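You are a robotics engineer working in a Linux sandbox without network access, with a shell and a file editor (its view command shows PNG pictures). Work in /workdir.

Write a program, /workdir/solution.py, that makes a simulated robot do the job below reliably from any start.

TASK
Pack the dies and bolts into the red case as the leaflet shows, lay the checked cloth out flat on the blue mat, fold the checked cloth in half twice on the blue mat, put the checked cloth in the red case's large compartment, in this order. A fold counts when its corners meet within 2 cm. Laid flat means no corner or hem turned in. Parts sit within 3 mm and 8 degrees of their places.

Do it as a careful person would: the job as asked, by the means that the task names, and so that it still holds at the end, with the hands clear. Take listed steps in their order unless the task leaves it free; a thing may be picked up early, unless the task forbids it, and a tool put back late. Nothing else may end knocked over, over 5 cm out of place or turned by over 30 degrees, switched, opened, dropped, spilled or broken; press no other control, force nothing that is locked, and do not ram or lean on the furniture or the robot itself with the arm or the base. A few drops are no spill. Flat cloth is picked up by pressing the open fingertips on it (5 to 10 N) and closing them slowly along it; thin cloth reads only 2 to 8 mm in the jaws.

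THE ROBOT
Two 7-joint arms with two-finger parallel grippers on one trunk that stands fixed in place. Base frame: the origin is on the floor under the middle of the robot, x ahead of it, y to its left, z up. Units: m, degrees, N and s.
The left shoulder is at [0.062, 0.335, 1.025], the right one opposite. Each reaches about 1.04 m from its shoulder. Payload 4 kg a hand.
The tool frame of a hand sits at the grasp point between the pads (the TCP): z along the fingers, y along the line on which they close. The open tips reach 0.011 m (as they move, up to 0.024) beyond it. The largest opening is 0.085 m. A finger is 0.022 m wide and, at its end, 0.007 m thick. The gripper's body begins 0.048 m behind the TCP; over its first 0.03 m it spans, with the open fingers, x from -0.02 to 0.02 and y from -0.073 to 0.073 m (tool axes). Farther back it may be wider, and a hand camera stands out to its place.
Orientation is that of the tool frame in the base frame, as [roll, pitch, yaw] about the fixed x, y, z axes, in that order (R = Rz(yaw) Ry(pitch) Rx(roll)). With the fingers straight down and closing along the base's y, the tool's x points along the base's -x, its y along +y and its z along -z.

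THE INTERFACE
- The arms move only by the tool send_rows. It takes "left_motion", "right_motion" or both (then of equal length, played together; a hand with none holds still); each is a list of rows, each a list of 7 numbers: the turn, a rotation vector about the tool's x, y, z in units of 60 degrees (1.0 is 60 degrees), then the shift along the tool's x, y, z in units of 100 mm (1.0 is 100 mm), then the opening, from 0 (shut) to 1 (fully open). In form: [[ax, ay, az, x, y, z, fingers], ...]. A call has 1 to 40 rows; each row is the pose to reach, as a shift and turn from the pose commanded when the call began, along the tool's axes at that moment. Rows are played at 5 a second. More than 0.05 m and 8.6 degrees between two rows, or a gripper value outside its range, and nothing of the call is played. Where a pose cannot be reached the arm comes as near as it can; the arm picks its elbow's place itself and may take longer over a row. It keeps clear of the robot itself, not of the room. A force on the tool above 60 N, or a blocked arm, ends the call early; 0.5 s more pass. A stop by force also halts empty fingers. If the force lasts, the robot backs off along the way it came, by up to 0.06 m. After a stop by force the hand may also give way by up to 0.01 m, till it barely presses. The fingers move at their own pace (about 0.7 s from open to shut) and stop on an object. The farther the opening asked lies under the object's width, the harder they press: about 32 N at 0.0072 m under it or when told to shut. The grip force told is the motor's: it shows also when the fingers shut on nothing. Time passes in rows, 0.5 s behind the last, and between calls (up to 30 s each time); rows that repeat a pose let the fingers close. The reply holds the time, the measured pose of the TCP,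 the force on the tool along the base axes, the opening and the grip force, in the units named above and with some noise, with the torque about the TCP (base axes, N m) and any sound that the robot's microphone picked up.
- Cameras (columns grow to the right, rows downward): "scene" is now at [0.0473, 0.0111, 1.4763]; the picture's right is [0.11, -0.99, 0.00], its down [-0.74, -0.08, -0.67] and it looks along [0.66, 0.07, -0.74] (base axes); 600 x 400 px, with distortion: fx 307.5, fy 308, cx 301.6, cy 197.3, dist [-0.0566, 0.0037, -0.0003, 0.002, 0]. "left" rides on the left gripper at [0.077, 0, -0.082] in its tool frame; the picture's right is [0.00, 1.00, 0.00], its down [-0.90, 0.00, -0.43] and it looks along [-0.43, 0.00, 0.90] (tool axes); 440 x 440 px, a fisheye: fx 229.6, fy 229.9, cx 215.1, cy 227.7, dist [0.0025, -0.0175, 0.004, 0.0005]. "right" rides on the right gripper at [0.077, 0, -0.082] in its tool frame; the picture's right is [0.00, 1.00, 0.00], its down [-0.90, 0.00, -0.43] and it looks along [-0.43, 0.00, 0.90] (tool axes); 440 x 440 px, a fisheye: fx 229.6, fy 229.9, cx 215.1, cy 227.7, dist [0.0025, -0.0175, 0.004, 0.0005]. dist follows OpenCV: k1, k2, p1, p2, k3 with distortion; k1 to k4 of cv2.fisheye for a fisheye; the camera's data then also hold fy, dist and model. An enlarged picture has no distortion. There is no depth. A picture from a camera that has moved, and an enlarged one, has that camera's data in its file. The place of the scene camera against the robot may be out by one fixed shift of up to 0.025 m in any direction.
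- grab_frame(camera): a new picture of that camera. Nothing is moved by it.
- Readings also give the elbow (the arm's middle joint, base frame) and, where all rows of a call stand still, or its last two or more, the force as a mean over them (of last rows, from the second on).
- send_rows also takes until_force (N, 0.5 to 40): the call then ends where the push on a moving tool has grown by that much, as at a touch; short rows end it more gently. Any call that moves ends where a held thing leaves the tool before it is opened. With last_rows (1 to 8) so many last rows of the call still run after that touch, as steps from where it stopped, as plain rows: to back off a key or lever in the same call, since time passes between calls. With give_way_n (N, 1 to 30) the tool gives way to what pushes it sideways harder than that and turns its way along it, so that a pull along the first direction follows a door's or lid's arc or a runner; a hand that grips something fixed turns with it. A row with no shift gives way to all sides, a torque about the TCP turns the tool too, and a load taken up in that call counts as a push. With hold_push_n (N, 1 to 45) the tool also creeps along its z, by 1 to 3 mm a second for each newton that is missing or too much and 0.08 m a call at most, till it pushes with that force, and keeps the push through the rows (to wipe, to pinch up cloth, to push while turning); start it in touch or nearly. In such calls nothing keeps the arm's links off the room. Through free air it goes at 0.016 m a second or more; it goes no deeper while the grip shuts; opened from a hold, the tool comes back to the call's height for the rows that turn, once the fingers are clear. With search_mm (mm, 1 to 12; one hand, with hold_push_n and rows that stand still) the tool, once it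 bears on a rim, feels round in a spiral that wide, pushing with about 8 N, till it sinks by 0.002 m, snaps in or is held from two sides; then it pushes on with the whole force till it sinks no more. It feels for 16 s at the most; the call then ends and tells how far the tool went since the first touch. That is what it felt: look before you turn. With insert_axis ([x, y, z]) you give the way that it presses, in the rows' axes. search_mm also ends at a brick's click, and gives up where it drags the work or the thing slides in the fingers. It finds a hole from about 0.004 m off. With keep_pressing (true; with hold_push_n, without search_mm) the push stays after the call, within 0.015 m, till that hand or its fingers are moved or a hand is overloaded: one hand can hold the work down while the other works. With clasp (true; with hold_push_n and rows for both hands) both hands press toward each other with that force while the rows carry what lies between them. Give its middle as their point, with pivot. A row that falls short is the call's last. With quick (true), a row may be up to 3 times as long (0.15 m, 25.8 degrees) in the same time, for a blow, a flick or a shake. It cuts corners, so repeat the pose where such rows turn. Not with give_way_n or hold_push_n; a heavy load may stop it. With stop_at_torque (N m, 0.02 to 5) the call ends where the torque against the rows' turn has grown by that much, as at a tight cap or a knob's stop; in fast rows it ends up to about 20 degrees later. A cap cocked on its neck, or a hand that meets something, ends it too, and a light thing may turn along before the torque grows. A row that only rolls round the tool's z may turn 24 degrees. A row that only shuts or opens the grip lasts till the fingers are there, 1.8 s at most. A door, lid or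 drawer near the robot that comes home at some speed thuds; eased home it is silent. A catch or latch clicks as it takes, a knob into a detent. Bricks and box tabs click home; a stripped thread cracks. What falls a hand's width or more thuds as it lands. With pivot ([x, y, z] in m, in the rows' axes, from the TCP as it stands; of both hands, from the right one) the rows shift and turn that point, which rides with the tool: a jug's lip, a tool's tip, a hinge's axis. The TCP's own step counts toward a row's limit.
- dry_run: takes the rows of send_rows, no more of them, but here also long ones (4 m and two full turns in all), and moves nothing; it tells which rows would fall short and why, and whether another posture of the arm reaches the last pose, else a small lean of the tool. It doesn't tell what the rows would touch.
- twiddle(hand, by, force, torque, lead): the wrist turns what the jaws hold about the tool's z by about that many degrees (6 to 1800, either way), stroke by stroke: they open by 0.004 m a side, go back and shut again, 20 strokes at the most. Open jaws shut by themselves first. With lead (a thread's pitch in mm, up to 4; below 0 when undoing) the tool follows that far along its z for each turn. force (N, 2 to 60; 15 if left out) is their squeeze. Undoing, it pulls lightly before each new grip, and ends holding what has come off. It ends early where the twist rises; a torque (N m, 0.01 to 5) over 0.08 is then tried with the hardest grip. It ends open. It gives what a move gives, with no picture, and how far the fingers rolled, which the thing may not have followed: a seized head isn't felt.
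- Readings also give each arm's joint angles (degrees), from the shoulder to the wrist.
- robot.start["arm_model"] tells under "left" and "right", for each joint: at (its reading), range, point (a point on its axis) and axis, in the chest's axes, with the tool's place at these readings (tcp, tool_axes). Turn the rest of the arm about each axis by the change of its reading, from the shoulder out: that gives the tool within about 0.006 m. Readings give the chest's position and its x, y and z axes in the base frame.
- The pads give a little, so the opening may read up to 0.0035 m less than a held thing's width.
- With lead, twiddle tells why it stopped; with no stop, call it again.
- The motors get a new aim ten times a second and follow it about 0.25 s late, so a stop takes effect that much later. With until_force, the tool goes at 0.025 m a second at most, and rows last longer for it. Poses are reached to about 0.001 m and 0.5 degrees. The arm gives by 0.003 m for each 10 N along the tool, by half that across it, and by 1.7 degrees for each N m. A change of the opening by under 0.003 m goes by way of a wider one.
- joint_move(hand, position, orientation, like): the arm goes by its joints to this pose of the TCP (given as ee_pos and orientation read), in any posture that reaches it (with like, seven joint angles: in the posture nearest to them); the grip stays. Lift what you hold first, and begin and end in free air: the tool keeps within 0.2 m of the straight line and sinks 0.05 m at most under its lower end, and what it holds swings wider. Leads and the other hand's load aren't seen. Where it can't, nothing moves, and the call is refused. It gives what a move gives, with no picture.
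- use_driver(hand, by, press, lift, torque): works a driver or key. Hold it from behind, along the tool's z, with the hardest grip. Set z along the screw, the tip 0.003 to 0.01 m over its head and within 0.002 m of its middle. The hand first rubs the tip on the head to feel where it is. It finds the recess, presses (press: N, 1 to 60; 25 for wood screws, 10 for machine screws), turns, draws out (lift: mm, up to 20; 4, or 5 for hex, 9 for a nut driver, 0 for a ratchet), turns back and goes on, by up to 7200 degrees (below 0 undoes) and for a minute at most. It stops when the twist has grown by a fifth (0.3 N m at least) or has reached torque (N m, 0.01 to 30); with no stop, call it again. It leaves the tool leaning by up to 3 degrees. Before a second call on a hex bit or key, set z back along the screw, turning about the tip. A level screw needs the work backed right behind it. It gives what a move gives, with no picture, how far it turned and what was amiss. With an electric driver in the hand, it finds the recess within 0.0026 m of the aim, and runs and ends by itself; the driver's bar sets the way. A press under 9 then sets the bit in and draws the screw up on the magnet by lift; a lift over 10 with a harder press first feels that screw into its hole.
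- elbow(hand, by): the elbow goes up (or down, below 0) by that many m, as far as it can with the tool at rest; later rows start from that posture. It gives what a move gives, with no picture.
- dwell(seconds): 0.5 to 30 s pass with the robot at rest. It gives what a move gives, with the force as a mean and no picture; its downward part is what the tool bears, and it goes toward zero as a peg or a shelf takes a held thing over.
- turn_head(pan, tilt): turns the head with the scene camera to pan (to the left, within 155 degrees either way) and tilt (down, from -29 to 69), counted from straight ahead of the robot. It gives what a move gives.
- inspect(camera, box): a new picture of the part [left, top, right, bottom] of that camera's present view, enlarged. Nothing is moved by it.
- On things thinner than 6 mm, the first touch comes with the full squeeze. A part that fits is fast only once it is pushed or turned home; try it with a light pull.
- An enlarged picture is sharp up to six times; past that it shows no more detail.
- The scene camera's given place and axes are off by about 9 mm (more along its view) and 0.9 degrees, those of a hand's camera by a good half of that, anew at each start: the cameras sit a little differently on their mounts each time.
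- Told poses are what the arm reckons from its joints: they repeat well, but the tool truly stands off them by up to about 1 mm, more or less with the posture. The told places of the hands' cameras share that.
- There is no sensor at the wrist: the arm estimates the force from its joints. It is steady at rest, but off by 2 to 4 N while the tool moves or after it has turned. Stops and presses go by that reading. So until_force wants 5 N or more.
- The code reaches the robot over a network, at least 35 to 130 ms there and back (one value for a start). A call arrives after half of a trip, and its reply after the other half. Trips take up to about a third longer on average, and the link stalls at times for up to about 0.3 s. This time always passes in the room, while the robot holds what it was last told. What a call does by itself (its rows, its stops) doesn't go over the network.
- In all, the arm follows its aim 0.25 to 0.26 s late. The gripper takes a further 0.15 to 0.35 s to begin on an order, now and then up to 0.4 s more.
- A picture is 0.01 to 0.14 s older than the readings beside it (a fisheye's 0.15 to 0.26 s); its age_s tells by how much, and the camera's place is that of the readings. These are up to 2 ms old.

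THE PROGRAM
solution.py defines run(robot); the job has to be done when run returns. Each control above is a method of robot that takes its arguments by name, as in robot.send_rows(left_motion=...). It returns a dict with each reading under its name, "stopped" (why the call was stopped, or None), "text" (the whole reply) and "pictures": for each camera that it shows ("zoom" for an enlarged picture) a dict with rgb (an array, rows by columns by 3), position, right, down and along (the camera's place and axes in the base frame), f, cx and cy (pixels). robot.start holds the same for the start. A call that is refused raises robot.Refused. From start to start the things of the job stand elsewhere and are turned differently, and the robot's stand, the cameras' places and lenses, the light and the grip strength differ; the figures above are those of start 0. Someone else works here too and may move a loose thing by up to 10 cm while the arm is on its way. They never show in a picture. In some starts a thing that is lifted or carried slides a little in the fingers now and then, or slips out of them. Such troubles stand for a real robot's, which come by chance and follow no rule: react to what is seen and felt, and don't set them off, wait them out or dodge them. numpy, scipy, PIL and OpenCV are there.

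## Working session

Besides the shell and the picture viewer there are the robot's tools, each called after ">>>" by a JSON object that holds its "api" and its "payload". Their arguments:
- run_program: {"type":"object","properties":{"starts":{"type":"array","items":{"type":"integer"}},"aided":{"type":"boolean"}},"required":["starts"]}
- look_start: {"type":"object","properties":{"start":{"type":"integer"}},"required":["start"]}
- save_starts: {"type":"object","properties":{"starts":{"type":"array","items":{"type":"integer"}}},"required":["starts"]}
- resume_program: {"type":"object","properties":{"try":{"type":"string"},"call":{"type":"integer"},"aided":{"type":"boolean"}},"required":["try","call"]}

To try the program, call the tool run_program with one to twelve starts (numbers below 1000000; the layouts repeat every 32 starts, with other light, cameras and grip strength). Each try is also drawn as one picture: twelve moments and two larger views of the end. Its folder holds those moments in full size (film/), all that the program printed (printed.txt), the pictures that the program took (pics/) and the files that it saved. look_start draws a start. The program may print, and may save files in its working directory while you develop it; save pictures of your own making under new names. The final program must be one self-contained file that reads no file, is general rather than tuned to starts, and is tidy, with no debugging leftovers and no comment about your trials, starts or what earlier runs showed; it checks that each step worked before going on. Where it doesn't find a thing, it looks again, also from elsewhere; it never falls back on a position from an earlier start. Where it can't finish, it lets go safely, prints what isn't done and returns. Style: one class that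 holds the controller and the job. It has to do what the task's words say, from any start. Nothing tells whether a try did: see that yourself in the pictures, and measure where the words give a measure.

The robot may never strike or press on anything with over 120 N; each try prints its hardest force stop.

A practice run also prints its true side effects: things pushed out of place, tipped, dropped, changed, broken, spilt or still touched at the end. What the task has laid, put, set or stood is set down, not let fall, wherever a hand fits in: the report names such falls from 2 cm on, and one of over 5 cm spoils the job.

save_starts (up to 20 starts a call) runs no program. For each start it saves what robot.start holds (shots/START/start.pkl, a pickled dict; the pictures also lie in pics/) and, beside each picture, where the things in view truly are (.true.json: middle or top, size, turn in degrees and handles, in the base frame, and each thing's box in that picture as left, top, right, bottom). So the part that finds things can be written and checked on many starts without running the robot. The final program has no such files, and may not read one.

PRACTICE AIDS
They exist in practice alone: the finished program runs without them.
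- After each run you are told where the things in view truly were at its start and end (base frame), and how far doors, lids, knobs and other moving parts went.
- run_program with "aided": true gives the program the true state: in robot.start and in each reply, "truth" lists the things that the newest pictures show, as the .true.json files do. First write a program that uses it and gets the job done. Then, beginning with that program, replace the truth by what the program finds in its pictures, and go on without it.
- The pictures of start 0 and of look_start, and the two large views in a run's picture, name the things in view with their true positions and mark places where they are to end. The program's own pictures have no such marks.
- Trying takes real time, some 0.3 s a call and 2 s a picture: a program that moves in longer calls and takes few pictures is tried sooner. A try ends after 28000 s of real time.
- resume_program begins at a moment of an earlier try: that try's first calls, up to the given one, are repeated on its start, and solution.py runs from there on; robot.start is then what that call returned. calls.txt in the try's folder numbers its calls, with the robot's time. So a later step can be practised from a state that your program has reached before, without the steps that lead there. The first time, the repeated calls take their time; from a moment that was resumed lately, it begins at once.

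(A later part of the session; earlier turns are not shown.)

```bash
cd /workdir; wc -l src/*.py; cat src/00_head.py; cat src/40_cloth.py
```

```text
   110 src/00_head.py
   134 src/05_helpers.py
    56 src/07_shapes.py
   318 src/10_arm.py
   254 src/20_vision.py
   212 src/30_see.py
   298 src/35_pack.py
   663 src/40_cloth.py
    39 src/90_run.py
  2084 total
"""Packs the die set into the red case, then spreads, folds and stows the checked cloth.

Places are given in the table frame: its origin lies on the table top under the middle of
the blue mat, x points away from the robot, y to the left and z up.  A hand's pose is the
vector (x, y, z, heading, pitch, roll, gap): the camera's side of the hand faces the
heading, the fingers lean toward it by the pitch, and the gap is the opening asked for.
"""

import contextlib
import itertools
import re
from collections import namedtuple

import cv2
import numpy as np
from scipy import ndimage
from scipy.optimize import least_squares
from scipy.spatial.transform import Rotation

HANDS = ("left", "right")
X, Y, Z, HEADING, PITCH, ROLL, GAP = range(7)
UP = np.array([0.0, 0.0, 1.0])
# A rectangle's corners: far left, near left, near right, far right.
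CORNERS = np.array([(1, 1), (-1, 1), (-1, -1), (1, -1)])
OPEN = 0.085
WRIST_BACK = 0.312
EASY_REACH = 0.68
FINGER_WIDTH = 0.022
PAD = (0.007, 0.0375)
USUAL_TABLE_HEIGHT = 0.74
MAT_HALF = np.array([0.183, 0.178])
MAT_TOP = 0.002
MAT_COLOUR = np.array([73, 101, 130])

# Balls that cover a hand, in its tool frame: x, y, y per unit of gap, z, z per unit of the
# fingertips' reach, radius.  The first FINGER_BALLS of them are the fingers' ends.
HAND_BALLS = np.array(
    [(x, side * 0.004, side * 0.5, z, 1, 0.005) for side in (-1, 1)
     for x in (-0.007, 0, 0.007) for z in (-0.004, -0.013)]
    + [(x, side * 0.007, side * 0.5, z, 1, 0.008) for side in (-1, 1)
       for x in (-0.005, 0.005) for z in (-0.024, -0.035)]
    + [ball for side in (-1, 1) for ball in (
        (0, side * 0.014, side * 0.5, -0.050, 1, 0.016),
        (0, side * 0.030, side * 0.35, -0.056, 0.5, 0.020),
        (0, side * 0.043, side * 0.13, -0.072, 0, 0.021),
        (0.055, side * 0.028, 0, -0.155, 0, 0.026))]
    + [(0, 0, 0, -0.075, 0, 0.032), (0, 0, 0, -0.11, 0, 0.043), (0, 0, 0, -0.16, 0, 0.047),
       (0, 0, 0, -0.21, 0, 0.047), (0, 0, 0, -0.26, 0, 0.05), (0.079, 0, 0, -0.093, 0, 0.028)])
FINGER_BALLS = 20
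ARM_RADII = np.concatenate([HAND_BALLS[:, -1], np.full(11, 0.06)])
ELBOW_BALL = -6
ELBOW_ROOM = 0.095
# Room beyond this is of no further use.
AMPLE = 0.004

# A turned part as it stands: its drums (radius, from height, to height), its bore (radius,
# height of the floor) and further circles that show on it (radius, height).
Shape = namedtuple("Shape", "name radius height drums bore rims")
# A part as seen: the middle of its lower end, its axis, and how well the pictures bore it out.
Sighting = namedtuple("Sighting", "shape base axis support")
# A part's place, from the case's middle, with the radius and the height of the hole's mouth.
Seat = namedtuple("Seat", "shape place radius height")

# The die set as the leaflet shows it, and in its order.
DIE_SIZES = (("small", 0.010, 0.022, 0.0628), ("medium", 0.0125, 0.024, 0.0107),
             ("large", 0.016, 0.027, -0.0517))
BOLT = Shape("bolt", 0.0065, 0.043, ((0.0038, 0, 0.035), (0.0065, 0.035, 0.0424)), (0, 0),
             ((0.0059, 0.043), (0.0033, 0.043)))
DIE_HOLE = 0.00425
SEATS = (
    [Seat(Shape(f"{size} socket die", r + 0.005, h, ((r + 0.005, 0, h),), (r, 0.0065),
                ((r, h - 0.0005), (DIE_HOLE, 0.0065))), (0.1195, y), r + 0.006, 0.014)
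     for size, r, h, y in DIE_SIZES]
    + [Seat(Shape(f"{size} spigot die", r + 0.002, h, ((r + 0.002, 0, 0.007), (r, 0.007, h - 0.0034)),
                  (0, 0), ((r - 0.002, h), (DIE_HOLE, h))), (0.0604, y), r + 0.003, 0.014)
       for size, r, h, y in DIE_SIZES]
    + [Seat(BOLT, (0.0905, y), 0.0046, 0.023) for y in (-0.019, 0.038)])
SHAPES = list(dict.fromkeys(seat.shape for seat in SEATS))
CASE_HALF = np.array([0.155, 0.093])
CASE_HEIGHT = 0.024
CASE_FLOOR = 0.004
BUSH_RADIUS = 0.0075
DIVIDER = 0.026
COMPARTMENT = np.array([-0.063, 0.0])
# Where the hands look for loose things: on the mat, and on the table's free side.
SEARCH_SPOTS = np.array([(-0.05, 0.3), (-0.05, 0.09), (0.07, 0.27), (-0.04, -0.1), (0.07, 0.0)])

CLOTH_SIDE = 0.265
LAYER = 0.002
# How far the first red lines run from a hem.
LINES = np.array([0.029, 0.0635, 0.098])
CLOTH_PLACE = np.array([-0.015, 0.0])
CLOTH_ROOM = np.array([0.15, 0.16])
CREASE_PLACE = np.array([-0.015, 0.0])
PINCH_GAP = 0.03
SCOOP_GAP = 0.052
SCOOP_PUSH = 14
# So much of the cloth's edge is taken up between the fingers by a scoop.
HEM = 0.042
# Fingers on cloth always lean a little: their edges take it along, where flat ends would slide.
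LEANS = (-24, -18, -12, *range(12, 66, 6))
MAP_STEP = 0.001
MAP_HALF = MAT_HALF - 0.004

# A tip of the cloth's outline: where it is, the heading into the cloth, the angle between
# its sides, and whether it is one of the cloth's own corners.
Tip = namedtuple("Tip", "point inward angle corner")
# The cloth as seen on the mat: maps of how deep a spot lies within it and of its red
# lines, its outline (anticlockwise), its area and its tips.
Cloth = namedtuple("Cloth", "depth lines outline area tips")
    # ------------------------------------------------------------------ seeing the cloth

    def look_at_cloth(self, layers=1):
        """Looks down on the mat and makes out the cloth on it; None if it is not there."""
        hand, other, middle = self.near_hand, self.far_hand, np.zeros(2)
        square_on = -self.outward(hand, middle)
        self.travel({hand: self.viewpoint(hand, middle, 0.17, 0.36, square_on),
                     other: self.rest[other]})
        picture = self.enlarge(hand, at_height(level_grid(middle, MAT_HALF, 0.01), 0))
        return self.cloth_in(picture, layers)

    def red_lines(self, rgb):
        """How much thin red lines stand out from the pale parts of a map's colours."""
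        red = np.nan_to_num(redness(rgb))
        pale = np.median(np.append(red[blueness(rgb) < -0.035], 0))
        red = np.maximum(cv2.GaussianBlur(np.maximum(red, pale - 0.015), (0, 0), 1.0), pale)
        return cv2.morphologyEx(red.astype(np.float32), cv2.MORPH_TOPHAT, disc(6))

    def heap_in(self, picture):
        """Level points, 1 cm apart, that the cloth covers in a picture.  Only its red lines tell it
        from the table."""
        ground = level_grid((0.02, 0), (MAT_HALF[0] + 0.05, 0.55), MAP_STEP)
        rgb = self.colours(picture, at_height(ground, 0.01))
        other_red = ndimage.maximum_filter(ndimage.minimum_filter(redness(rgb) > 0.15, 6), 40)
        threads = (self.red_lines(rgb) > 0.01) & (rgb.max(-1) > 60) & ~other_red
        labels = ndimage.label(threads)[0]
        threads &= (np.bincount(labels.ravel()) > 80)[labels]
        patch = largest_patch(cv2.morphologyEx(threads.astype(np.uint8), cv2.MORPH_CLOSE, disc(24)))
        return ground[::10, ::10][patch[::10, ::10]]

    def find_heap(self):
        """A spot near the middle of the cloth with room for a pinch, wherever on the table it lies."""
        known, self.heap = self.heap, self.heap[:0]
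        for spot in (known.mean(0) if len(known) else self.lost_at, *SEARCH_SPOTS, self.in_case(COMPARTMENT)[:2]):
            hand = self.nearest_hand(spot)
            self.take_turn(hand, self.viewpoint(hand, spot, 0.17, 0.32, 0, 10))
            heap = self.heap_in(self.enlarge(hand, at_height(level_grid(spot, 0.17, 0.01), 0.01)))
            if len(heap) > 30:
                room = self.clearance(at_height(heap, 0)[:, None], [0])
                return heap[np.argmin(length(heap - heap.mean(0)) + 0.7 * heap[:, X].clip(0.13) - 5 * room)]
        raise RuntimeError("the cloth is not to be found")

    def cloth_in(self, picture, layers=1):
        ground = level_grid((0, 0), MAP_HALF, MAP_STEP)
        rgb = self.colours(picture, at_height(ground, MAT_TOP + layers * LAYER))
        blue = cv2.GaussianBlur(blueness(rgb), (0, 0), 0.8)
        if (blue <= 0.1).sum() < 2000:
            return None
        level = 0.35 * np.median(blue[blue > 0.15]) + 0.65 * np.median(blue[blue <= 0.1])
        mask = cv2.morphologyEx((blue < level).astype(np.uint8), cv2.MORPH_OPEN, disc(1))
        mask = ndimage.binary_fill_holes(largest_patch(mask)).astype(np.uint8)
        contour = cv2.findContours(mask, cv2.RETR_EXTERNAL, cv2.CHAIN_APPROX_NONE)[0][0][:, 0]
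        outline = ground[contour[:, 1], contour[:, 0]]
        area = cv2.contourArea(outline.astype(np.float32), oriented=True)
        outline = ndimage.gaussian_filter1d(outline[::1 if area > 0 else -1], 1.2, 0, mode="wrap")
        depth = ndimage.distance_transform_edt(np.pad(mask, 1), MAP_STEP)[1:-1, 1:-1]
        cloth = Cloth(depth.astype(np.float32), self.red_lines(rgb), outline, abs(area), [])
        return cloth._replace(tips=self.tips_of(cloth))

    def tips_of(self, cloth):
        """The places where the outline turns sharply."""
        outline = cloth.outline
        ahead = bearing(np.roll(outline, -14, axis=0) - outline)
        turn = wrap(ahead - bearing(outline - np.roll(outline, 14, axis=0)))
        tips = []
        peaks = (turn > 30) & (turn >= ndimage.maximum_filter1d(turn, 29, mode="wrap"))
        for index in np.flatnonzero(peaks):
            near = np.roll(outline, -index, axis=0)
            if any(length(tip.point - near[0]) < 0.01 for tip in tips):
                continue
            first, last = bearing(near[22] - near[4]), bearing(near[-22] - near[-4])
            angle = (last - first) % 360
            tip = Tip(near[0], first + angle / 2, angle, False)
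            tips.append(tip._replace(corner=self.is_corner(cloth, tip)))
        return tips

    def is_corner(self, cloth, tip):
        """Tells the cloth's own corners from the ends of folds: no red line runs close by them."""
        strong = np.percentile(cloth.lines[cloth.depth > 0], 92)
        lines = level_grid((0, 0), MAP_HALF, MAP_STEP)[(cloth.lines > 0.55 * strong) & (cloth.depth > 0.0015)]
        return bool(tip.angle < 125 and (length(lines - tip.point) < 0.0155).sum() < 6)

    def four_corners(self, cloth):
        """The points of the outline that reach farthest into its bounding rectangle's corners."""
        angle = cv2.minAreaRect(cloth.outline.astype(np.float32))[2]
        return cloth.outline[np.argmax(turned(CORNERS, wrap(angle, 90)) @ cloth.outline.T, axis=1)]

    def flaws(self, cloth, size):
        """The steps from the rim of the best fitting rectangle, of a given size, to the outline."""
        half = np.multiply(size, CLOTH_SIDE / 2)
        start = [*cloth.outline.mean(0), wrap(cv2.minAreaRect(cloth.outline.astype(np.float32))[2], 90)]
        place = least_squares(lambda at: (np.abs(turned(cloth.outline - at[:2], -at[2])) - half).max(1),
                              start, x_scale=(1, 1, 400)).x
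        corners = turned(half * CORNERS, place[2]) + place[:2]
        rim = np.linspace(corners, np.roll(corners, 1, axis=0), 100).reshape(-1, 2)
        steps = cloth.outline - rim[:, None]
        return np.vstack([steps[np.arange(len(rim)), length(steps).argmin(1)],
                          steps[length(steps).argmin(0), np.arange(len(cloth.outline))]])

    def has_shape(self, cloth, size, limit):
        return cloth is not None and length(self.flaws(cloth, size)).max() < limit

    def middle_lines(self, cloth):
        """The two lines that halve the cloth: from its left to its right edge, and near to far."""
        corners = self.four_corners(cloth)
        middles = (corners + np.roll(corners, -1, axis=0)) / 2
        lines = [first + np.linspace(-0.2, 1.2, 500)[:, None] * (last - first)
                 for first, last in (middles[::2], middles[1::2])]
        return [line[on_map(cloth.depth, line) > 0.0005][[0, -1]] for line in lines]

    def on_red_line(self, cloth, ends):
        """The ends of a line across the cloth, each moved sideways onto the nearest red line."""
        inward = unit(ends[::-1] - ends)
        shifts = np.outer(np.arange(-0.014, 0.014, 0.0005), turned(inward[0], 90))
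        stretches = ends + np.arange(0.006, 0.028, 0.001)[:, None, None] * inward
        return ends + shifts[on_map(cloth.lines, stretches + shifts[:, None, None]).mean(1).argmax(0)]

    # ------------------------------------------------------------------ holding the cloth

    def cheapest(self, hand, poses, costs, count=40):
        """The cheapest usable ones of rows of poses, with their costs.  A stretched arm costs extra."""
        wrists = poses[:, :3] - WRIST_BACK * tool_axes(poses)[:, :, 2]
        costs = costs + 1000 * np.maximum(length(wrists - self.shoulder(hand)) - EASY_REACH, 0)
        found = []
        for batch in np.array_split(np.argsort(costs), len(costs) // 150 + 1):
            found.extend(batch[self.usable(hand, poses[batch])])
            if len(found) >= count:
                break
        found = np.array(found[:3 * count], int)
        return poses[found], costs[found]

    def touch_choices(self, hand, spots, headings, costs, gap, pitches=LEANS, turn=0.0):
        """Poses with the fingertips on the mat, given a spot and a cost for each of some headings.

        Those are dear in which the wrist could not make a turn that is to follow."""
        index, pitches = combinations(range(len(headings)), pitches).astype(int).T
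        spots = np.broadcast_to(spots, (len(headings), 2))[index]
        headings, costs = np.array(headings)[index], np.broadcast_to(costs, len(headings))[index]
        poses = touching(at_height(spots, MAT_TOP), headings, pitches, 0, gap)
        wound = wrap(headings - self.outward(hand, spots))
        costs = costs + 0.1 * np.abs(wound) + 2 * np.maximum(np.abs(wound + turn) - 135, 0)
        return self.cheapest(hand, poses, costs + 0.8 * np.abs(pitches))

    def spot_choices(self, hand, spot, gap, pitches=LEANS):
        """Poses with the fingertips on one spot of the mat, turned any way."""
        headings = self.outward(hand, spot) + np.arange(-90, 91, 15.0)
        return self.touch_choices(hand, spot, headings, 0, gap, pitches)

    def tip_choices(self, hand, cloth, point, heading, gap, turn):
        """Poses for a pinch as near to a point as leaves both fingertips well on the cloth."""
        headings = heading + np.arange(-180, 180, 15.0)
        near = level_grid(point, 0.06, 0.002).reshape(-1, 2)
        ahead, aside = direction(headings)[:, None], direction(headings + 90)[:, None]
        depth = np.min([on_map(cloth.depth, near + side * offset) for side in (1, -1)
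                        for offset in (aside * (gap / 2 + 0.004), ahead * 0.015)], axis=0)
        off = length(near - point) + 10 * np.maximum(gap / 4 - depth, 0)
        costs = 0.8 * np.abs(wrap(headings - heading, 180)) + 1000 * off.min(1)
        return self.touch_choices(hand, near[off.argmin(1)], headings, costs, gap, turn=turn)

    def hold_choices(self, hand, point, heading, pitch):
        """Poses that hold the cloth at a point, the less turned from the given angles the better."""
< truncated lines 283-532 >
...s, over, (over + middles[0]) / 2, turn, min(self.span() - 0.005, 0.22), lean):
                self.draw_taut(across)
            self.note("SPAN", self.span(), [self.width(h) for h in HANDS])
            stations = self.abreast(middles, across, self.span() - 0.008)
            undo = self.span() > 0.165
            if undo:
                stations[-2] = at_height(stations[-1], 0.024)
                stations[-1] = self.abreast(at_height(middles[-1:], 0.004), across, self.span() - 0.032)[0]
                stations[-2:, :, :2] -= 0.012 * unit(lean)
            held = self.carry(poses, stations, turn, np.outer((1, 1, 1, 0.55, 0.45), lean))
            self.lifted_by.append(stations[-1, :, :2])
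            if undo and held:
                self.note("UNDO")
                self.undo_pinches(np.outer((1, -1), direction(across)) * (0.019 + gap / 2) + 0.012 * unit(lean), gap)
                return True
        self.let_go(HANDS)
        return caught

    def spot_by_edge(self, cloth):
        """Some spot of the cloth, near its outline, that has room for both fingertips."""
        ground = level_grid((0, 0), MAP_HALF, MAP_STEP)
        spots = ground[np.abs(cloth.depth - min(0.026, cloth.depth.max())) < 0.002]
        return spots[self.chance.integers(len(spots))]

    def smooth(self, cloth, hem, way):
        """Draws the cloth across the mat by the ends of a hem: wrinkles sink, and what is tucked
        under rolls out behind."""
        middle, plans = cloth.outline.mean(0), []
        reaching = at_height(way, 0) * (way[X] > 0.01)
        for ends in (hem, hem[::-1]):
            spots = ends + 0.026 * unit(middle - ends)
            poses, cost = self.pair_up({hand: self.spot_choices(hand, spot + reaching[:2], 0.002)
                                        for hand, spot in zip(HANDS, spots)}, 0.045)
            plans.append((cost, poses, spots))
        cost, poses, spots = min(plans, key=lambda plan: plan[0])
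        self.note("SMOOTH", cost, way)
        if poses:
            self.stroke({hand: changed(pose, -reaching) for hand, pose in poses.items()},
                        way + 0.007 * unit(spots - spots.mean(0)), 0.03 * unit(spots - middle))
        return poses is not None

    def sharp_corners(self, cloth):
        """Which of the four corners show as the cloth's own, not turned in."""
        return np.array([any(tip.corner and length(tip.point - corner) < 0.015 for tip in cloth.tips)
                         for corner in self.four_corners(cloth)])

    def smoothings(self, cloth):
        """The hems by which the cloth may be drawn, and their ways; the most promising first.

        A corner that is turned in is never pressed on: that would set the kink."""
        corners, sharp = self.four_corners(cloth), self.sharp_corners(cloth)
        flaws, homeward = self.flaws(cloth, (1, 1)), CLOTH_PLACE - corners.mean(0)
        options = []
        for ends in ([0, 1], [1, 2], [2, 3], [3, 0]):
            along = unit(np.subtract(*corners[ends]))
            ahead = turned(along, 90)
            room = CLOTH_ROOM @ ahead ** 2 - ((corners[ends] - CLOTH_PLACE) @ ahead.round()).max()
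            way = np.clip(room, 0.015, 0.08) * (ahead + along * np.clip(homeward @ along / 0.05, -0.3, 0.3))
            if sharp[ends].all():
                options.append((length(flaws @ ahead) * length(way) ** 0.3, corners[ends], way))
        return [option[1:] for option in sorted(options, key=lambda option: -option[0])]

    def iron(self, corner, outward, layers):
        """Glides the fingers out over a corner that stands up, and presses it down."""
        spot, headings = corner - 0.012 * direction(outward), outward + np.arange(0, 360, 45)
        poses = self.handiest({hand: self.touch_choices(hand, spot, headings, 0, 0.006, range(-12, 55, 6))
                               for hand in HANDS})
        self.stroke({hand: changed(pose, UP * LAYER * (layers - 1)) for hand, pose in poses.items()},
                    [0.001 * direction(outward)], [0.045 * direction(outward)])

    def spread_cloth(self):
        """Lays the cloth out flat on the mat and returns it as seen.

        A curl at a corner's very tip is put up with once it has outlasted several tries."""
        gap, areas, nearly = PINCH_GAP, [], 0
        for _ in range(50):
            cloth = self.look_at_cloth()
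            if cloth is None or cloth.area < 0.014:
                self.trail_out(self.find_heap())
                continue
            areas.append(cloth.area / CLOTH_SIDE ** 2)
            nearly += areas[-1] > 0.93
            sharp = self.sharp_corners(cloth).all()
            if (areas[-1] > 0.94 and (sharp or nearly > 6)
                    and self.has_shape(cloth, (1, 1), min(0.0115 + 0.0004 * nearly, 0.02))):
                return cloth
            gaining = len(areas) < 3 or len(areas) < 5 and (sharp or areas[-1] > areas[-2] + 0.02)
            mendable = areas[-1] > 0.8 and (sharp or self.has_shape(cloth, (1, 1), 0.042))
            if not (gaining and mendable and any(self.smooth(cloth, *how) for how in self.smoothings(cloth))):
                gap = PINCH_GAP if self.spread_once(cloth, gap) else min(gap + 0.005, 0.045)
                areas = []
        raise RuntimeError("the cloth does not come to lie flat")

    # ------------------------------------------------------------------ folding and stowing

    def plan_fold(self, ends):
        """How the left and the right hand take the ends of a crease and lay it down."""
        chord = bearing(ends[0] - ends[1])
        turn = wrap(90 - chord)
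        middles = self.over_edge(at_height(CREASE_PLACE, 0.007), CLOTH_SIDE / 2 - 0.013)
        stations = self.abreast(middles, 90, length(ends[0] - ends[1]) - 0.03)
        if abs(turn) > 120 or np.isinf(self.strain([at_height(ends, 0), *stations])):
            return np.inf, None, stations, turn
        poses, cost = self.pair_up({
            hand: self.touch_choices(hand, end + 0.014 * direction(inward), (inward, inward + 180),
                                     (0, 10), PINCH_GAP, turn=turn)
            for hand, end, inward in zip(HANDS, ends, (chord + 180, chord))})
        if poses:
            cost += 0.3 * abs(turn) + self.plan_carry(poses, stations, turn)[1]
        return cost, poses, stations, turn

    def fold_by_crease(self, cloth):
        """Lifts the cloth at both ends of a middle line, so that its halves hang side by side,
        and lays it down with that crease on the far side."""
        lines = [self.on_red_line(cloth, ends) for ends in self.middle_lines(cloth)]
        plans = [self.plan_fold(ends) for line in lines for ends in (line, line[::-1])]
        cost, poses, stations, turn = min(plans, key=lambda plan: plan[0])
        if np.isinf(cost):
            raise RuntimeError("the arms cannot reach the crease")
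        self.note("FOLD", cost, turn, [fingertips(p)[:2] for p in poses.values()], [p[3:5] for p in poses.values()])
        if caught := self.pinch(poses):
            left, right = (fingertips(pose) for pose in poses.values())
            self.hoist(poses, (left + right) / 2, stations[0].mean(0), turn, length(left - right) - 0.002)
            self.carry(poses, stations, turn, step=0.025)
        self.let_go(HANDS, 0.013, (0.022 * caught, 0))

    def plan_scoop(self, edge, inward, tilt, points, leans):
        """A hand and its poses to scoop up all layers at an edge and take them through points.

        One fingertip stands flat on the cloth, the other on the mat beside it.  The leans tilt
        the hand about the edge, its wrist toward the cloth's side."""
        spot = at_height(edge + (SCOOP_GAP / 2 - 0.004) * direction(inward), MAT_TOP)
        options = itertools.product((0, -6, 6, 12), range(-18, 37, 6), (1, 0.7, 0.4), (1, -1), HANDS)
        for first, last, ease, side, hand in sorted(options, key=lambda o: 6 * abs(o[0]) + abs(o[1]) - 40 * o[2]):
            heading = [inward - 90 * side]
            way = np.vstack([touching(spot, heading, first, tilt * side, SCOOP_GAP),
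                             touching(points, heading, np.linspace(first, last, len(points)), side * ease * leans, 0)])
            if self.usable(hand, way).all():
                self.note("SCOOP", hand, first, last, ease, side)
                return hand, way
        raise RuntimeError("the cloth's edge is out of reach")

    def turn_over(self, cloth):
        """Lays the right end of the once folded cloth on its left end."""
        corners = self.four_corners(cloth)
        goal, edge = 0.42 * corners[[0, 3]] + 0.58 * corners[[1, 2]]
        ahead = unit(goal - edge)
        shares, heights, leans = np.transpose([(0.22, 0.055, 0), (0.5, 0.08, -12), (0.8, 0.055, -30),
                                               (1, 0.012, -36), (1.17, 0.03, -36)])
        points = edge + HEM * ahead + np.outer(shares, goal - edge - 2 * HEM * ahead + (0.001, 0))
        hand, way = self.plan_scoop(edge, bearing(ahead), 2.5, at_height(points, heights), leans)
        if caught := self.pinch({hand: way[0]}, goal, SCOOP_PUSH):
            self.go({hand: way[1:-1]}, step=0.025)
        self.let_go([hand], 0.014, (points[-1] - points[-2]) * caught)
        if caught:
            self.iron(corners[1], bearing(ahead) + 35, 4)

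    def top_corner(self, lines, near):
        """Where a map of the red lines puts the folded cloth's uppermost corner, near left;
        None if their pattern is broken."""
        lines = np.minimum(lines, np.percentile(lines[lines > 0.3 * lines.max()], 30))
        lines = cv2.GaussianBlur(lines, (0, 0), 1.5)
        model = combinations(LINES, np.linspace(0.014, 0.104, 30))
        model = np.vstack([model, model[:, ::-1]]) * (1, -1)
        places = level_grid(near, 0.022, 0.001).reshape(-1, 1, 2)
        models = np.array([turned(model, angle) for angle in range(-16, 17, 2)])[:, None] + places
        scores = on_map(lines, models).mean(-1)
        best = np.unravel_index(np.argmax(scores), scores.shape)
        shown = on_map(lines, models[best] + level_grid((0, 0), 0.003, 0.0015).reshape(-1, 1, 2)).max(0)
        stretches = shown.reshape(-1, 10).mean(1) / np.median(shown)
        self.note("TOP", ((places[best[1], 0] - near) * 1000).round(), np.sort(stretches)[:4].round(2))
        return places[best[1], 0] if (stretches < 0.5).sum() < 2 else None

    def square_up(self, cloth, corner):
        """Slides the upper half until its corners lie on the lower half's; returns the cloth as
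        seen, or None where they do not come to meet."""
        for tries_left in (2, 1, 0):
            top = self.top_corner(cloth.lines, corner) if self.has_shape(cloth, (0.5, 0.5), 0.025) else None
            if top is None:
                break
            off = corner[Y] - 0.003 - top[Y]
            if abs(off) < 0.006 or not tries_left:
                meet = max(length(top - corner), length(self.four_corners(cloth)[1] - corner)) < 0.014
                return cloth if meet and self.has_shape(cloth, (0.5, 0.5), 0.018) else None
            spot = corner + (0.06, -0.066 + 0.025 * np.sign(off))
            poses = self.handiest({hand: self.spot_choices(hand, spot, 0.002) for hand in HANDS})
            self.stroke({hand: changed(pose, UP * 3 * LAYER) for hand, pose in poses.items()}, [(0, off)])
            cloth = self.look_at_cloth(4)
        return None

    def fold_once(self, cloth, fold, layers):
        """Makes a fold, again while the fingers miss the cloth, and returns the cloth as seen."""
        for _ in range(3):
            fold(cloth)
            before, cloth = cloth, self.look_at_cloth(layers)
            if cloth is None or cloth.area < 0.94 * before.area:
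                break
        return cloth

    def fold_twice(self, cloth):
        """Folds the flat cloth in half twice; returns it as seen, or None where a fold went wrong."""
        cloth = self.fold_once(cloth, self.fold_by_crease, 2)
        if not self.has_shape(cloth, (0.5, 1), 0.016):
            return None
        return self.square_up(self.fold_once(cloth, self.turn_over, 4), self.four_corners(cloth)[1])

    def is_stowed(self):
        """Whether the cloth lies folded in the compartment, with the walls bare all round."""
        middle, hand = self.in_case(COMPARTMENT)[:2], self.packer
        self.take_turn(hand, self.viewpoint(hand, middle, 0.13, 0.3, -self.outward(hand, middle)))
        picture = self.enlarge(hand, at_height(level_grid(middle, 0.13, 0.01), 0.01))
        ground = level_grid((0, 0), MAP_HALF, MAP_STEP)
        rgb = self.colours(picture, self.in_case(COMPARTMENT + ground, CASE_FLOOR + 3 * LAYER))
        covered = largest_patch((redness(rgb) < 0.15) & (np.abs(ground) < 0.087).all(-1))
        covered = ndimage.binary_fill_holes(covered)
        walls = self.case_walls()[0][:, None] + at_height(level_grid((0, 0), 0.003, 0.001).reshape(-1, 2), 0)
        hidden = (redness(self.colours(picture, walls)) < 0.15).all(1).sum() * 0.002
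        self.note("STOWED", covered.sum() * MAP_STEP ** 2 / CLOTH_SIDE ** 2, hidden)
        if hidden > 0.01 or not 0.2 < covered.sum() * (MAP_STEP / CLOTH_SIDE) ** 2 < 0.29:
            return False
        corner = ground[covered][np.argmax(ground[covered] @ CORNERS[1])]
        top = self.top_corner(self.red_lines(rgb) * ndimage.binary_erosion(covered, disc(3)), corner)
        return top is not None and length(top - corner) < 0.02

    def stow_cloth(self, cloth):
        """Takes the folded cloth by its last crease and draws it over the case's wall into the
        compartment; True if it then lies there as it should."""
        asides, heights = (0.2, 0.12, 0.025, -0.02, -0.036), (0.025, 0.05, 0.05, 0.035, 0.012)
        points = self.in_case(COMPARTMENT + np.outer(asides, (0, 1)), heights)
        for _ in range(4):
            hems, crease = self.middle_lines(cloth)[0]
            hand, way = self.plan_scoop(crease, bearing(hems - crease), 2.5, points, np.zeros(5))
            if self.pinch({hand: way[0]}, hems, SCOOP_PUSH):
                way[:, HEADING] += wrap(self.case[3] - way[0, HEADING], 90)
                self.lost_at = points[2, :2]
                self.go({hand: way[1:]}, step=0.025)
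                self.let_go([hand], 0.016, 0.018 * direction(self.case[3] - 90))
                return self.is_stowed()
            self.let_go([hand])
            cloth = self.look_at_cloth(4)
            if not self.has_shape(cloth, (0.5, 0.5), 0.018):
                break
        return False

    def put_cloth_away(self):
        """Spreads, folds and stows the cloth; where a step goes wrong, it is spread out again."""
        for _ in range(8):
            cloth = self.fold_twice(self.spread_cloth())
            if cloth:
                self.check_case()
                if self.stow_cloth(cloth):
                    return
        raise RuntimeError("the cloth does not stay folded")
```

```bash
cd /workdir; sed -n 170,425p src/40_cloth.py
```

```text
    def pair_up(self, choices, margin=0.016):
        """The cheapest poses, one from each hand's choices, that keep the arms apart."""
        if not all(len(poses) for poses, _ in choices.values()):
            return None, np.inf
        if len(choices) == 1:
            (hand, (poses, costs)), = choices.items()
            return {hand: poses[0]}, costs[0]
        balls = {hand: self.arm_balls(hand, self.postures(hand, poses)[0], poses)
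                 for hand, (poses, _) in choices.items()}
        cost = choices["left"][1][:, None] + choices["right"][1]
        for batch in np.array_split(np.argsort(cost, axis=None), cost.size // 300 + 1):
            left, right = np.unravel_index(batch, cost.shape)
            apart = self.arms_clearance(balls["left"][left], balls["right"][right]) > margin
            if apart.any():
                left, right = left[apart][0], right[apart][0]
                poses = choices["left"][0][left], choices["right"][0][right]
                return dict(zip(HANDS, poses)), cost[left, right]
        return None, np.inf

    def handiest(self, choices):
        """Of both hands' choices the cheapest pose, by its hand."""
        hands = [hand for hand in HANDS if len(choices[hand][0])]
        if not hands:
            raise RuntimeError("the cloth is out of reach")
        hand = min(hands, key=lambda hand: choices[hand][1][0])
        return {hand: choices[hand][0][0]}

    def has_hold(self, hand):
        return self.gap[hand] == 0 and self.width(hand) > 0.0009

    def hover_over(self, poses):
        """Takes hands to just above the poses, an idle hand out of the way; returns where they are."""
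        hover = {hand: changed(pose, -tool_axes(pose)[:, 2] * 0.005) for hand, pose in poses.items()}
        self.travel({**self.rest, **hover}, 0.09)
        return hover

    def pinch(self, poses, toward=None, push=8):
        """Presses open fingertips on the cloth and shuts them slowly; True if all have cloth.

        A fingertip on the side of the given point stays where it is, so as not to pull there."""
        hover = self.hover_over(poses)
        ways = {}
        for hand, pose in hover.items():
            closing = direction(pose[HEADING] + 90)
            share = 0 if toward is None else closing @ unit(toward - fingertips(pose)[:2])
            gaps = np.interp(range(11), (4, 9), (pose[GAP], 0))
            ways[hand] = [changed(pose, at_height(closing * share * (pose[GAP] - late) / 2, 0), gap=gap)
                          for late, gap in zip(gaps, gaps[1:])]
        self.move(ways, hold_push_n=push)
        self.move({hand: [changed(self.pose(hand), UP * 0.012)] * 2 for hand in poses})
        return all(self.has_hold(hand) for hand in poses)

    def stroke(self, poses, shifts, run_ins=((0, 0),)):
        """Glides fingertips low over the cloth by their run-ins, presses, and slides them by their shifts."""
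        hover = self.hover_over({hand: changed(pose, -at_height(run_in, 0))
                                 for (hand, pose), run_in in zip(poses.items(), run_ins)})
        hover = {hand: changed(pose, at_height(run_in, 0)) for (hand, pose), run_in in zip(hover.items(), run_ins)}
        if np.any(run_ins):
            self.move({hand: [pose] for hand, pose in hover.items()}, 0.01)
        self.move({hand: [pose] * 4 + [changed(pose, at_height(shift, 0))]
                   for (hand, pose), shift in zip(hover.items(), shifts)}, 0.007, hold_push_n=6)
        self.move({hand: [changed(self.pose(hand), UP * 0.04)] for hand in poses})

    def let_go(self, hands, gap=PINCH_GAP, sweep=(0, 0)):
        """Opens the hands by a gap and lifts them; a sweep on the way lays the pinched ridge over."""
        sweep = at_height(sweep, 0)
        poses = {hand: changed(self.pose(hand), sweep / 6, gap=min(self.width(hand) + gap, OPEN))
                 for hand in hands}
        self.move({hand: [pose] * 3 + [changed(pose, sweep + UP * z) for z in (0.002, 0.04)]
                   for hand, pose in poses.items()}, 0.013)

    def undo_pinches(self, shifts, gap):
        """Lets go by pressing on the mat, opening and sliding away, which draws the ridges flat."""
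        shares = np.interp(range(11), (4, 9), (0, 1))
        self.move({hand: [changed(self.pose(hand), at_height(shift * late, 0), gap=share * gap)
                          for late, share in itertools.pairwise(shares)]
                   for hand, shift in zip(HANDS, shifts)}, hold_push_n=5)
        self.move({hand: [changed(self.pose(hand), UP * 0.04)] for hand in HANDS})

    def plan_carry(self, poses, stations, turns=0.0, leans=None):
        """Ways on which hands take the cloth through stations (a point for each hand), and a cost.

        At each station the hands are turned from the given poses, and may be given a lean: a level
        vector that tells which way the fingers slant, and how far."""
        ways, worst = {hand: [] for hand in poses}, 0.0
        for index, (station, turn) in enumerate(zip(stations, np.broadcast_to(turns, len(stations)))):
            choices = {}
            for (hand, pose), point in zip(poses.items(), station):
                out = self.outward(hand, pose)
                heading = out + wrap(pose[HEADING] - out) + turn
                pitch = min(pose[PITCH], 24) if leans is None else leans[index] @ direction(heading)
                choices[hand] = self.hold_choices(hand, point, heading, pitch)
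            chosen, cost = self.pair_up(choices)
            if chosen is None:
                return None, np.inf
            worst = max(worst, cost)
            for hand, pose in chosen.items():
                ways[hand].append(pose)
        return ways, worst

    def carry(self, poses, stations, turns=0.0, leans=None, step=0.028):
        """Takes the cloth, pinched in the given poses, through stations; True if it stays held."""
        ways, _ = self.plan_carry(poses, stations, turns, leans)
        if ways is None:
            raise RuntimeError("the arms cannot carry the cloth that way")
        self.note("CARRY", *[np.array(way)[:, 3:6].round().astype(int).tolist() for way in ways.values()])
        self.go(ways, step=step)
        return all(self.has_hold(hand) for hand in poses)

    def abreast(self, middles, across, span):
        """Stations for both hands on either side of the middles, the left one toward `across`."""
        half = at_height(direction(across) * span / 2, 0)
        return np.stack([middles + half, middles - half], axis=1)

    def hoist(self, poses, over, goal, turn, span, lean=None):
        """Lifts the cloth in both hands over a spot, and turns it on the way to a goal."""
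        left, right = (fingertips(pose) for pose in poses.values())
        shares = np.linspace(0, 1, int(abs(turn) / 25) + 2)
        middles = np.linspace(at_height(over, goal[Z]), goal, len(shares))
        stations = self.abreast(middles, bearing(left - right) + shares * turn, span)
        return self.carry(poses, stations, shares * turn, None if lean is None else [lean] * len(shares))

    def trailing(self, end, heading, hang, drag):
        """Points through which a hanging cloth is laid down, drawn straight on the way.

        Its lower edge comes down on a shallow slope, so that it trails and does not tuck under."""
        profile = [(hang + drag + 0.04, hang + 0.04), (hang + drag + 0.035, hang + 0.012),
                   (hang + drag - 0.035, hang - 0.018), (drag, 0.025), (0, 0.007)]
        return np.array([at_height(end - back * direction(heading), z) for back, z in profile])

    def over_edge(self, end, hang):
        """Points through which a hanging cloth is drawn up over the table's front edge and laid
        down.  The edge strokes its lower hem straight."""
        profile = [(self.front_edge - 0.04, hang + 0.04), (self.front_edge - 0.04, hang / 2),
                   (self.front_edge + 0.06, hang / 4 + 0.01), (end[X] - 0.03, 0.025), (end[X], end[Z])]
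        return np.array([(x, end[Y], z) for x, z in profile])

    def strain(self, stations):
        """A cost for how far out, and how far across each other, stations take the arms."""
        shoulders = np.array([self.shoulder(hand)[:2] for hand in HANDS])
        points = np.array(stations)[..., :2]
        crossed = np.abs(wrap(bearing(points[:, 0] - points[:, 1]) - bearing(shoulders[0] - shoulders[1])))
        out = np.maximum(length(points - shoulders).max(0) - 0.7, 0)
        if crossed.max() > 110 or out.max() > 0.26:
            return np.inf
        return 1000 * (out ** 2).sum() + 2 * max(crossed.max() - 45, 0)

    # ------------------------------------------------------------------ spreading the cloth

    def trail_out(self, spot, end=None, heading=None):
        """Lifts the cloth by one spot and trails it out, across the mat unless told otherwise.
        A corner comes last."""
        poses = self.handiest({hand: self.spot_choices(hand, spot, 0.04) for hand in HANDS})
        hand, = poses
        if end is None:
            heading = 180 + 45 * np.sign(self.shoulder(hand)[Y])
            end = 0.13 * direction(heading)
        if self.pinch(poses):
            points = at_height(0.9 * spot, 0.25), *self.trailing(end, heading, 0.28, 0.06)
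            self.carry(poses, [[point] for point in points],
                       wrap(self.outward(hand, np.zeros(2)) - poses[hand][HEADING]), step=0.035)
        self.let_go([hand])

    def hem_ends(self, cloth, tip):
        """The far ends of the two nearly straight stretches of outline that meet at a tip."""
        start = np.argmin(length(cloth.outline - tip.point))
        for sense in (1, -1):
            run = np.roll(cloth.outline, -start, axis=0)[::sense][4:230]
            bend = np.abs(wrap(bearing(run[10:] - run[:-10]) - bearing(run[10:] - tip.point)))
            yield run[np.argmax(np.append(bend, 99) > 30)]

    def pairs_to_lift(self, cloth):
        """Pairs of points to lift the cloth by, with the odds that they lie on one hem."""
        pairs = []
        for first, second in itertools.combinations(cloth.tips, 2):
            chord = second.point - first.point
            slants = wrap(np.array([first.inward - bearing(chord), bearing(-chord) - second.inward]))
            askew = min(np.abs(wrap(slants - side)).max() for side in (45, -45))
            odds = (0.1, 0.3, 1.0)[first.corner + second.corner] * np.interp(askew, (15, 45), (1, 0.5))
            odds *= np.interp(length(chord), (0.07, 0.1, 0.25, 0.275, 0.3), (0, 0.8, 1, 1, 0.05))
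            pairs.append((odds, np.array([first.point, second.point])))
        for tip in cloth.tips:
            for end in self.hem_ends(cloth, tip) if tip.corner else ():
                odds = np.interp(length(end - tip.point), (0.09, 0.12, 0.2), (0, 0.45, 0.7))
                pairs.append((odds, np.array([tip.point, end])))
        for points in self.lifted_by[-1:]:
            pairs = [(odds * (0.3 if odds < 0.8 and length(pair[:, None] - points).min(1).max() < 0.06
                              else 1), pair) for odds, pair in pairs]
        return sorted((pair for pair in pairs if pair[0] > 0.12), key=lambda pair: -pair[0])

    def plan_spread(self, cloth, points, gap):
        """How to lift the cloth by two points, the left hand's first, and which way to lay it.

        It is laid toward the side that the held hem faces, or that hem would end turned over."""
        chord = bearing(points[0] - points[1])
        facing = np.sign((points.mean(0) - cloth.outline.mean(0)) @ direction(chord + 90))
        options = []
        for across in (0, 90, 180):
            heading = across + 90 * facing
            place = CLOTH_PLACE - (0.015 * (across != 90), 0)
            end = place + 0.125 * direction(heading)
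            middles = (self.trailing(end, heading, 0.24, 0.035) if heading
                       else self.over_edge(at_height(end, 0.007), 0.24))
            cost = self.strain(self.abreast(middles, across, 0.22)) + 0.3 * abs(wrap(across - chord))
            backhand = (heading != 0) * (250 if cloth.area > 0.6 * CLOTH_SIDE ** 2 else 50)
            options.append((cost + backhand + self.strain([points]), across, middles))
        cost, across, middles = min(options, key=lambda option: option[0])
        if np.isinf(cost):
            return cost, None, across, middles
        poses, awkward = self.pair_up({
            hand: self.tip_choices(hand, cloth, point, chord + 90, gap, wrap(across - chord))
            for hand, point in zip(HANDS, points)}, gap + 0.005)
        if poses and length(fingertips(poses["left"]) - fingertips(poses["right"])) < 0.09:
            cost = np.inf
        return cost + awkward, poses, across, middles

    def span(self):
        return length(fingertips(self.pose("left")) - fingertips(self.pose("right")))

    def draw_taut(self, across):
        """Moves the hands apart till the cloth pulls, or as far as one hem could reach."""
        outward = at_height(direction(across), 0) * max(CLOTH_SIDE - self.span(), 0.002) / 2
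        self.move({hand: [changed(self.pose(hand), sign * outward)]
                   for hand, sign in zip(HANDS, (1, -1))}, 0.004, until_force=5)

    def spread_once(self, cloth, gap):
        """Lifts the cloth in both hands and lays it down again; False if a pinch missed."""
        plans = [(odds, *self.plan_spread(cloth, points, gap))
                 for odds, pair in self.pairs_to_lift(cloth)[:5] for points in (pair, pair[::-1])]
        plans = [plan for plan in plans if np.isfinite(plan[1])]
        if not plans:
            self.trail_out(self.spot_by_edge(cloth))
            return True
        odds, cost, poses, across, middles = max(plans, key=lambda plan: plan[0] - plan[1] / 600)
        self.note("PAIR", odds, cost, across, [fingertips(p)[:2] for p in poses.values()], [p[3:5] for p in poses.values()])
        caught = self.pinch(poses, np.mean([fingertips(pose)[:2] for pose in poses.values()], axis=0))
        if caught:
            left, right = (fingertips(self.pose(hand)) for hand in HANDS)
            turn = wrap(across - bearing(left - right))
            lean = 30 * unit(middles[-1, :2] - middles[0, :2])
            over = at_height(middles[[0, -1]].mean(0), 0.28)
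            if self.hoist(poses, over, (over + middles[0]) / 2, turn, min(self.span() - 0.005, 0.22), lean):
                self.draw_taut(across)
            self.note("SPAN", self.span(), [self.width(h) for h in HANDS])
            stations = self.abreast(middles, across, self.span() - 0.008)
            undo = self.span() > 0.165
            if undo:
                stations[-2] = at_height(stations[-1], 0.024)
                stations[-1] = self.abreast(at_height(middles[-1:], 0.004), across, self.span() - 0.032)[0]
                stations[-2:, :, :2] -= 0.012 * unit(lean)
            held = self.carry(poses, stations, turn, np.outer((1, 1, 1, 0.55, 0.45), lean))
            self.lifted_by.append(stations[-1, :, :2])
            if undo and held:
                self.note("UNDO")
                self.undo_pinches(np.outer((1, -1), direction(across)) * (0.019 + gap / 2) + 0.012 * unit(lean), gap)
                return True
```

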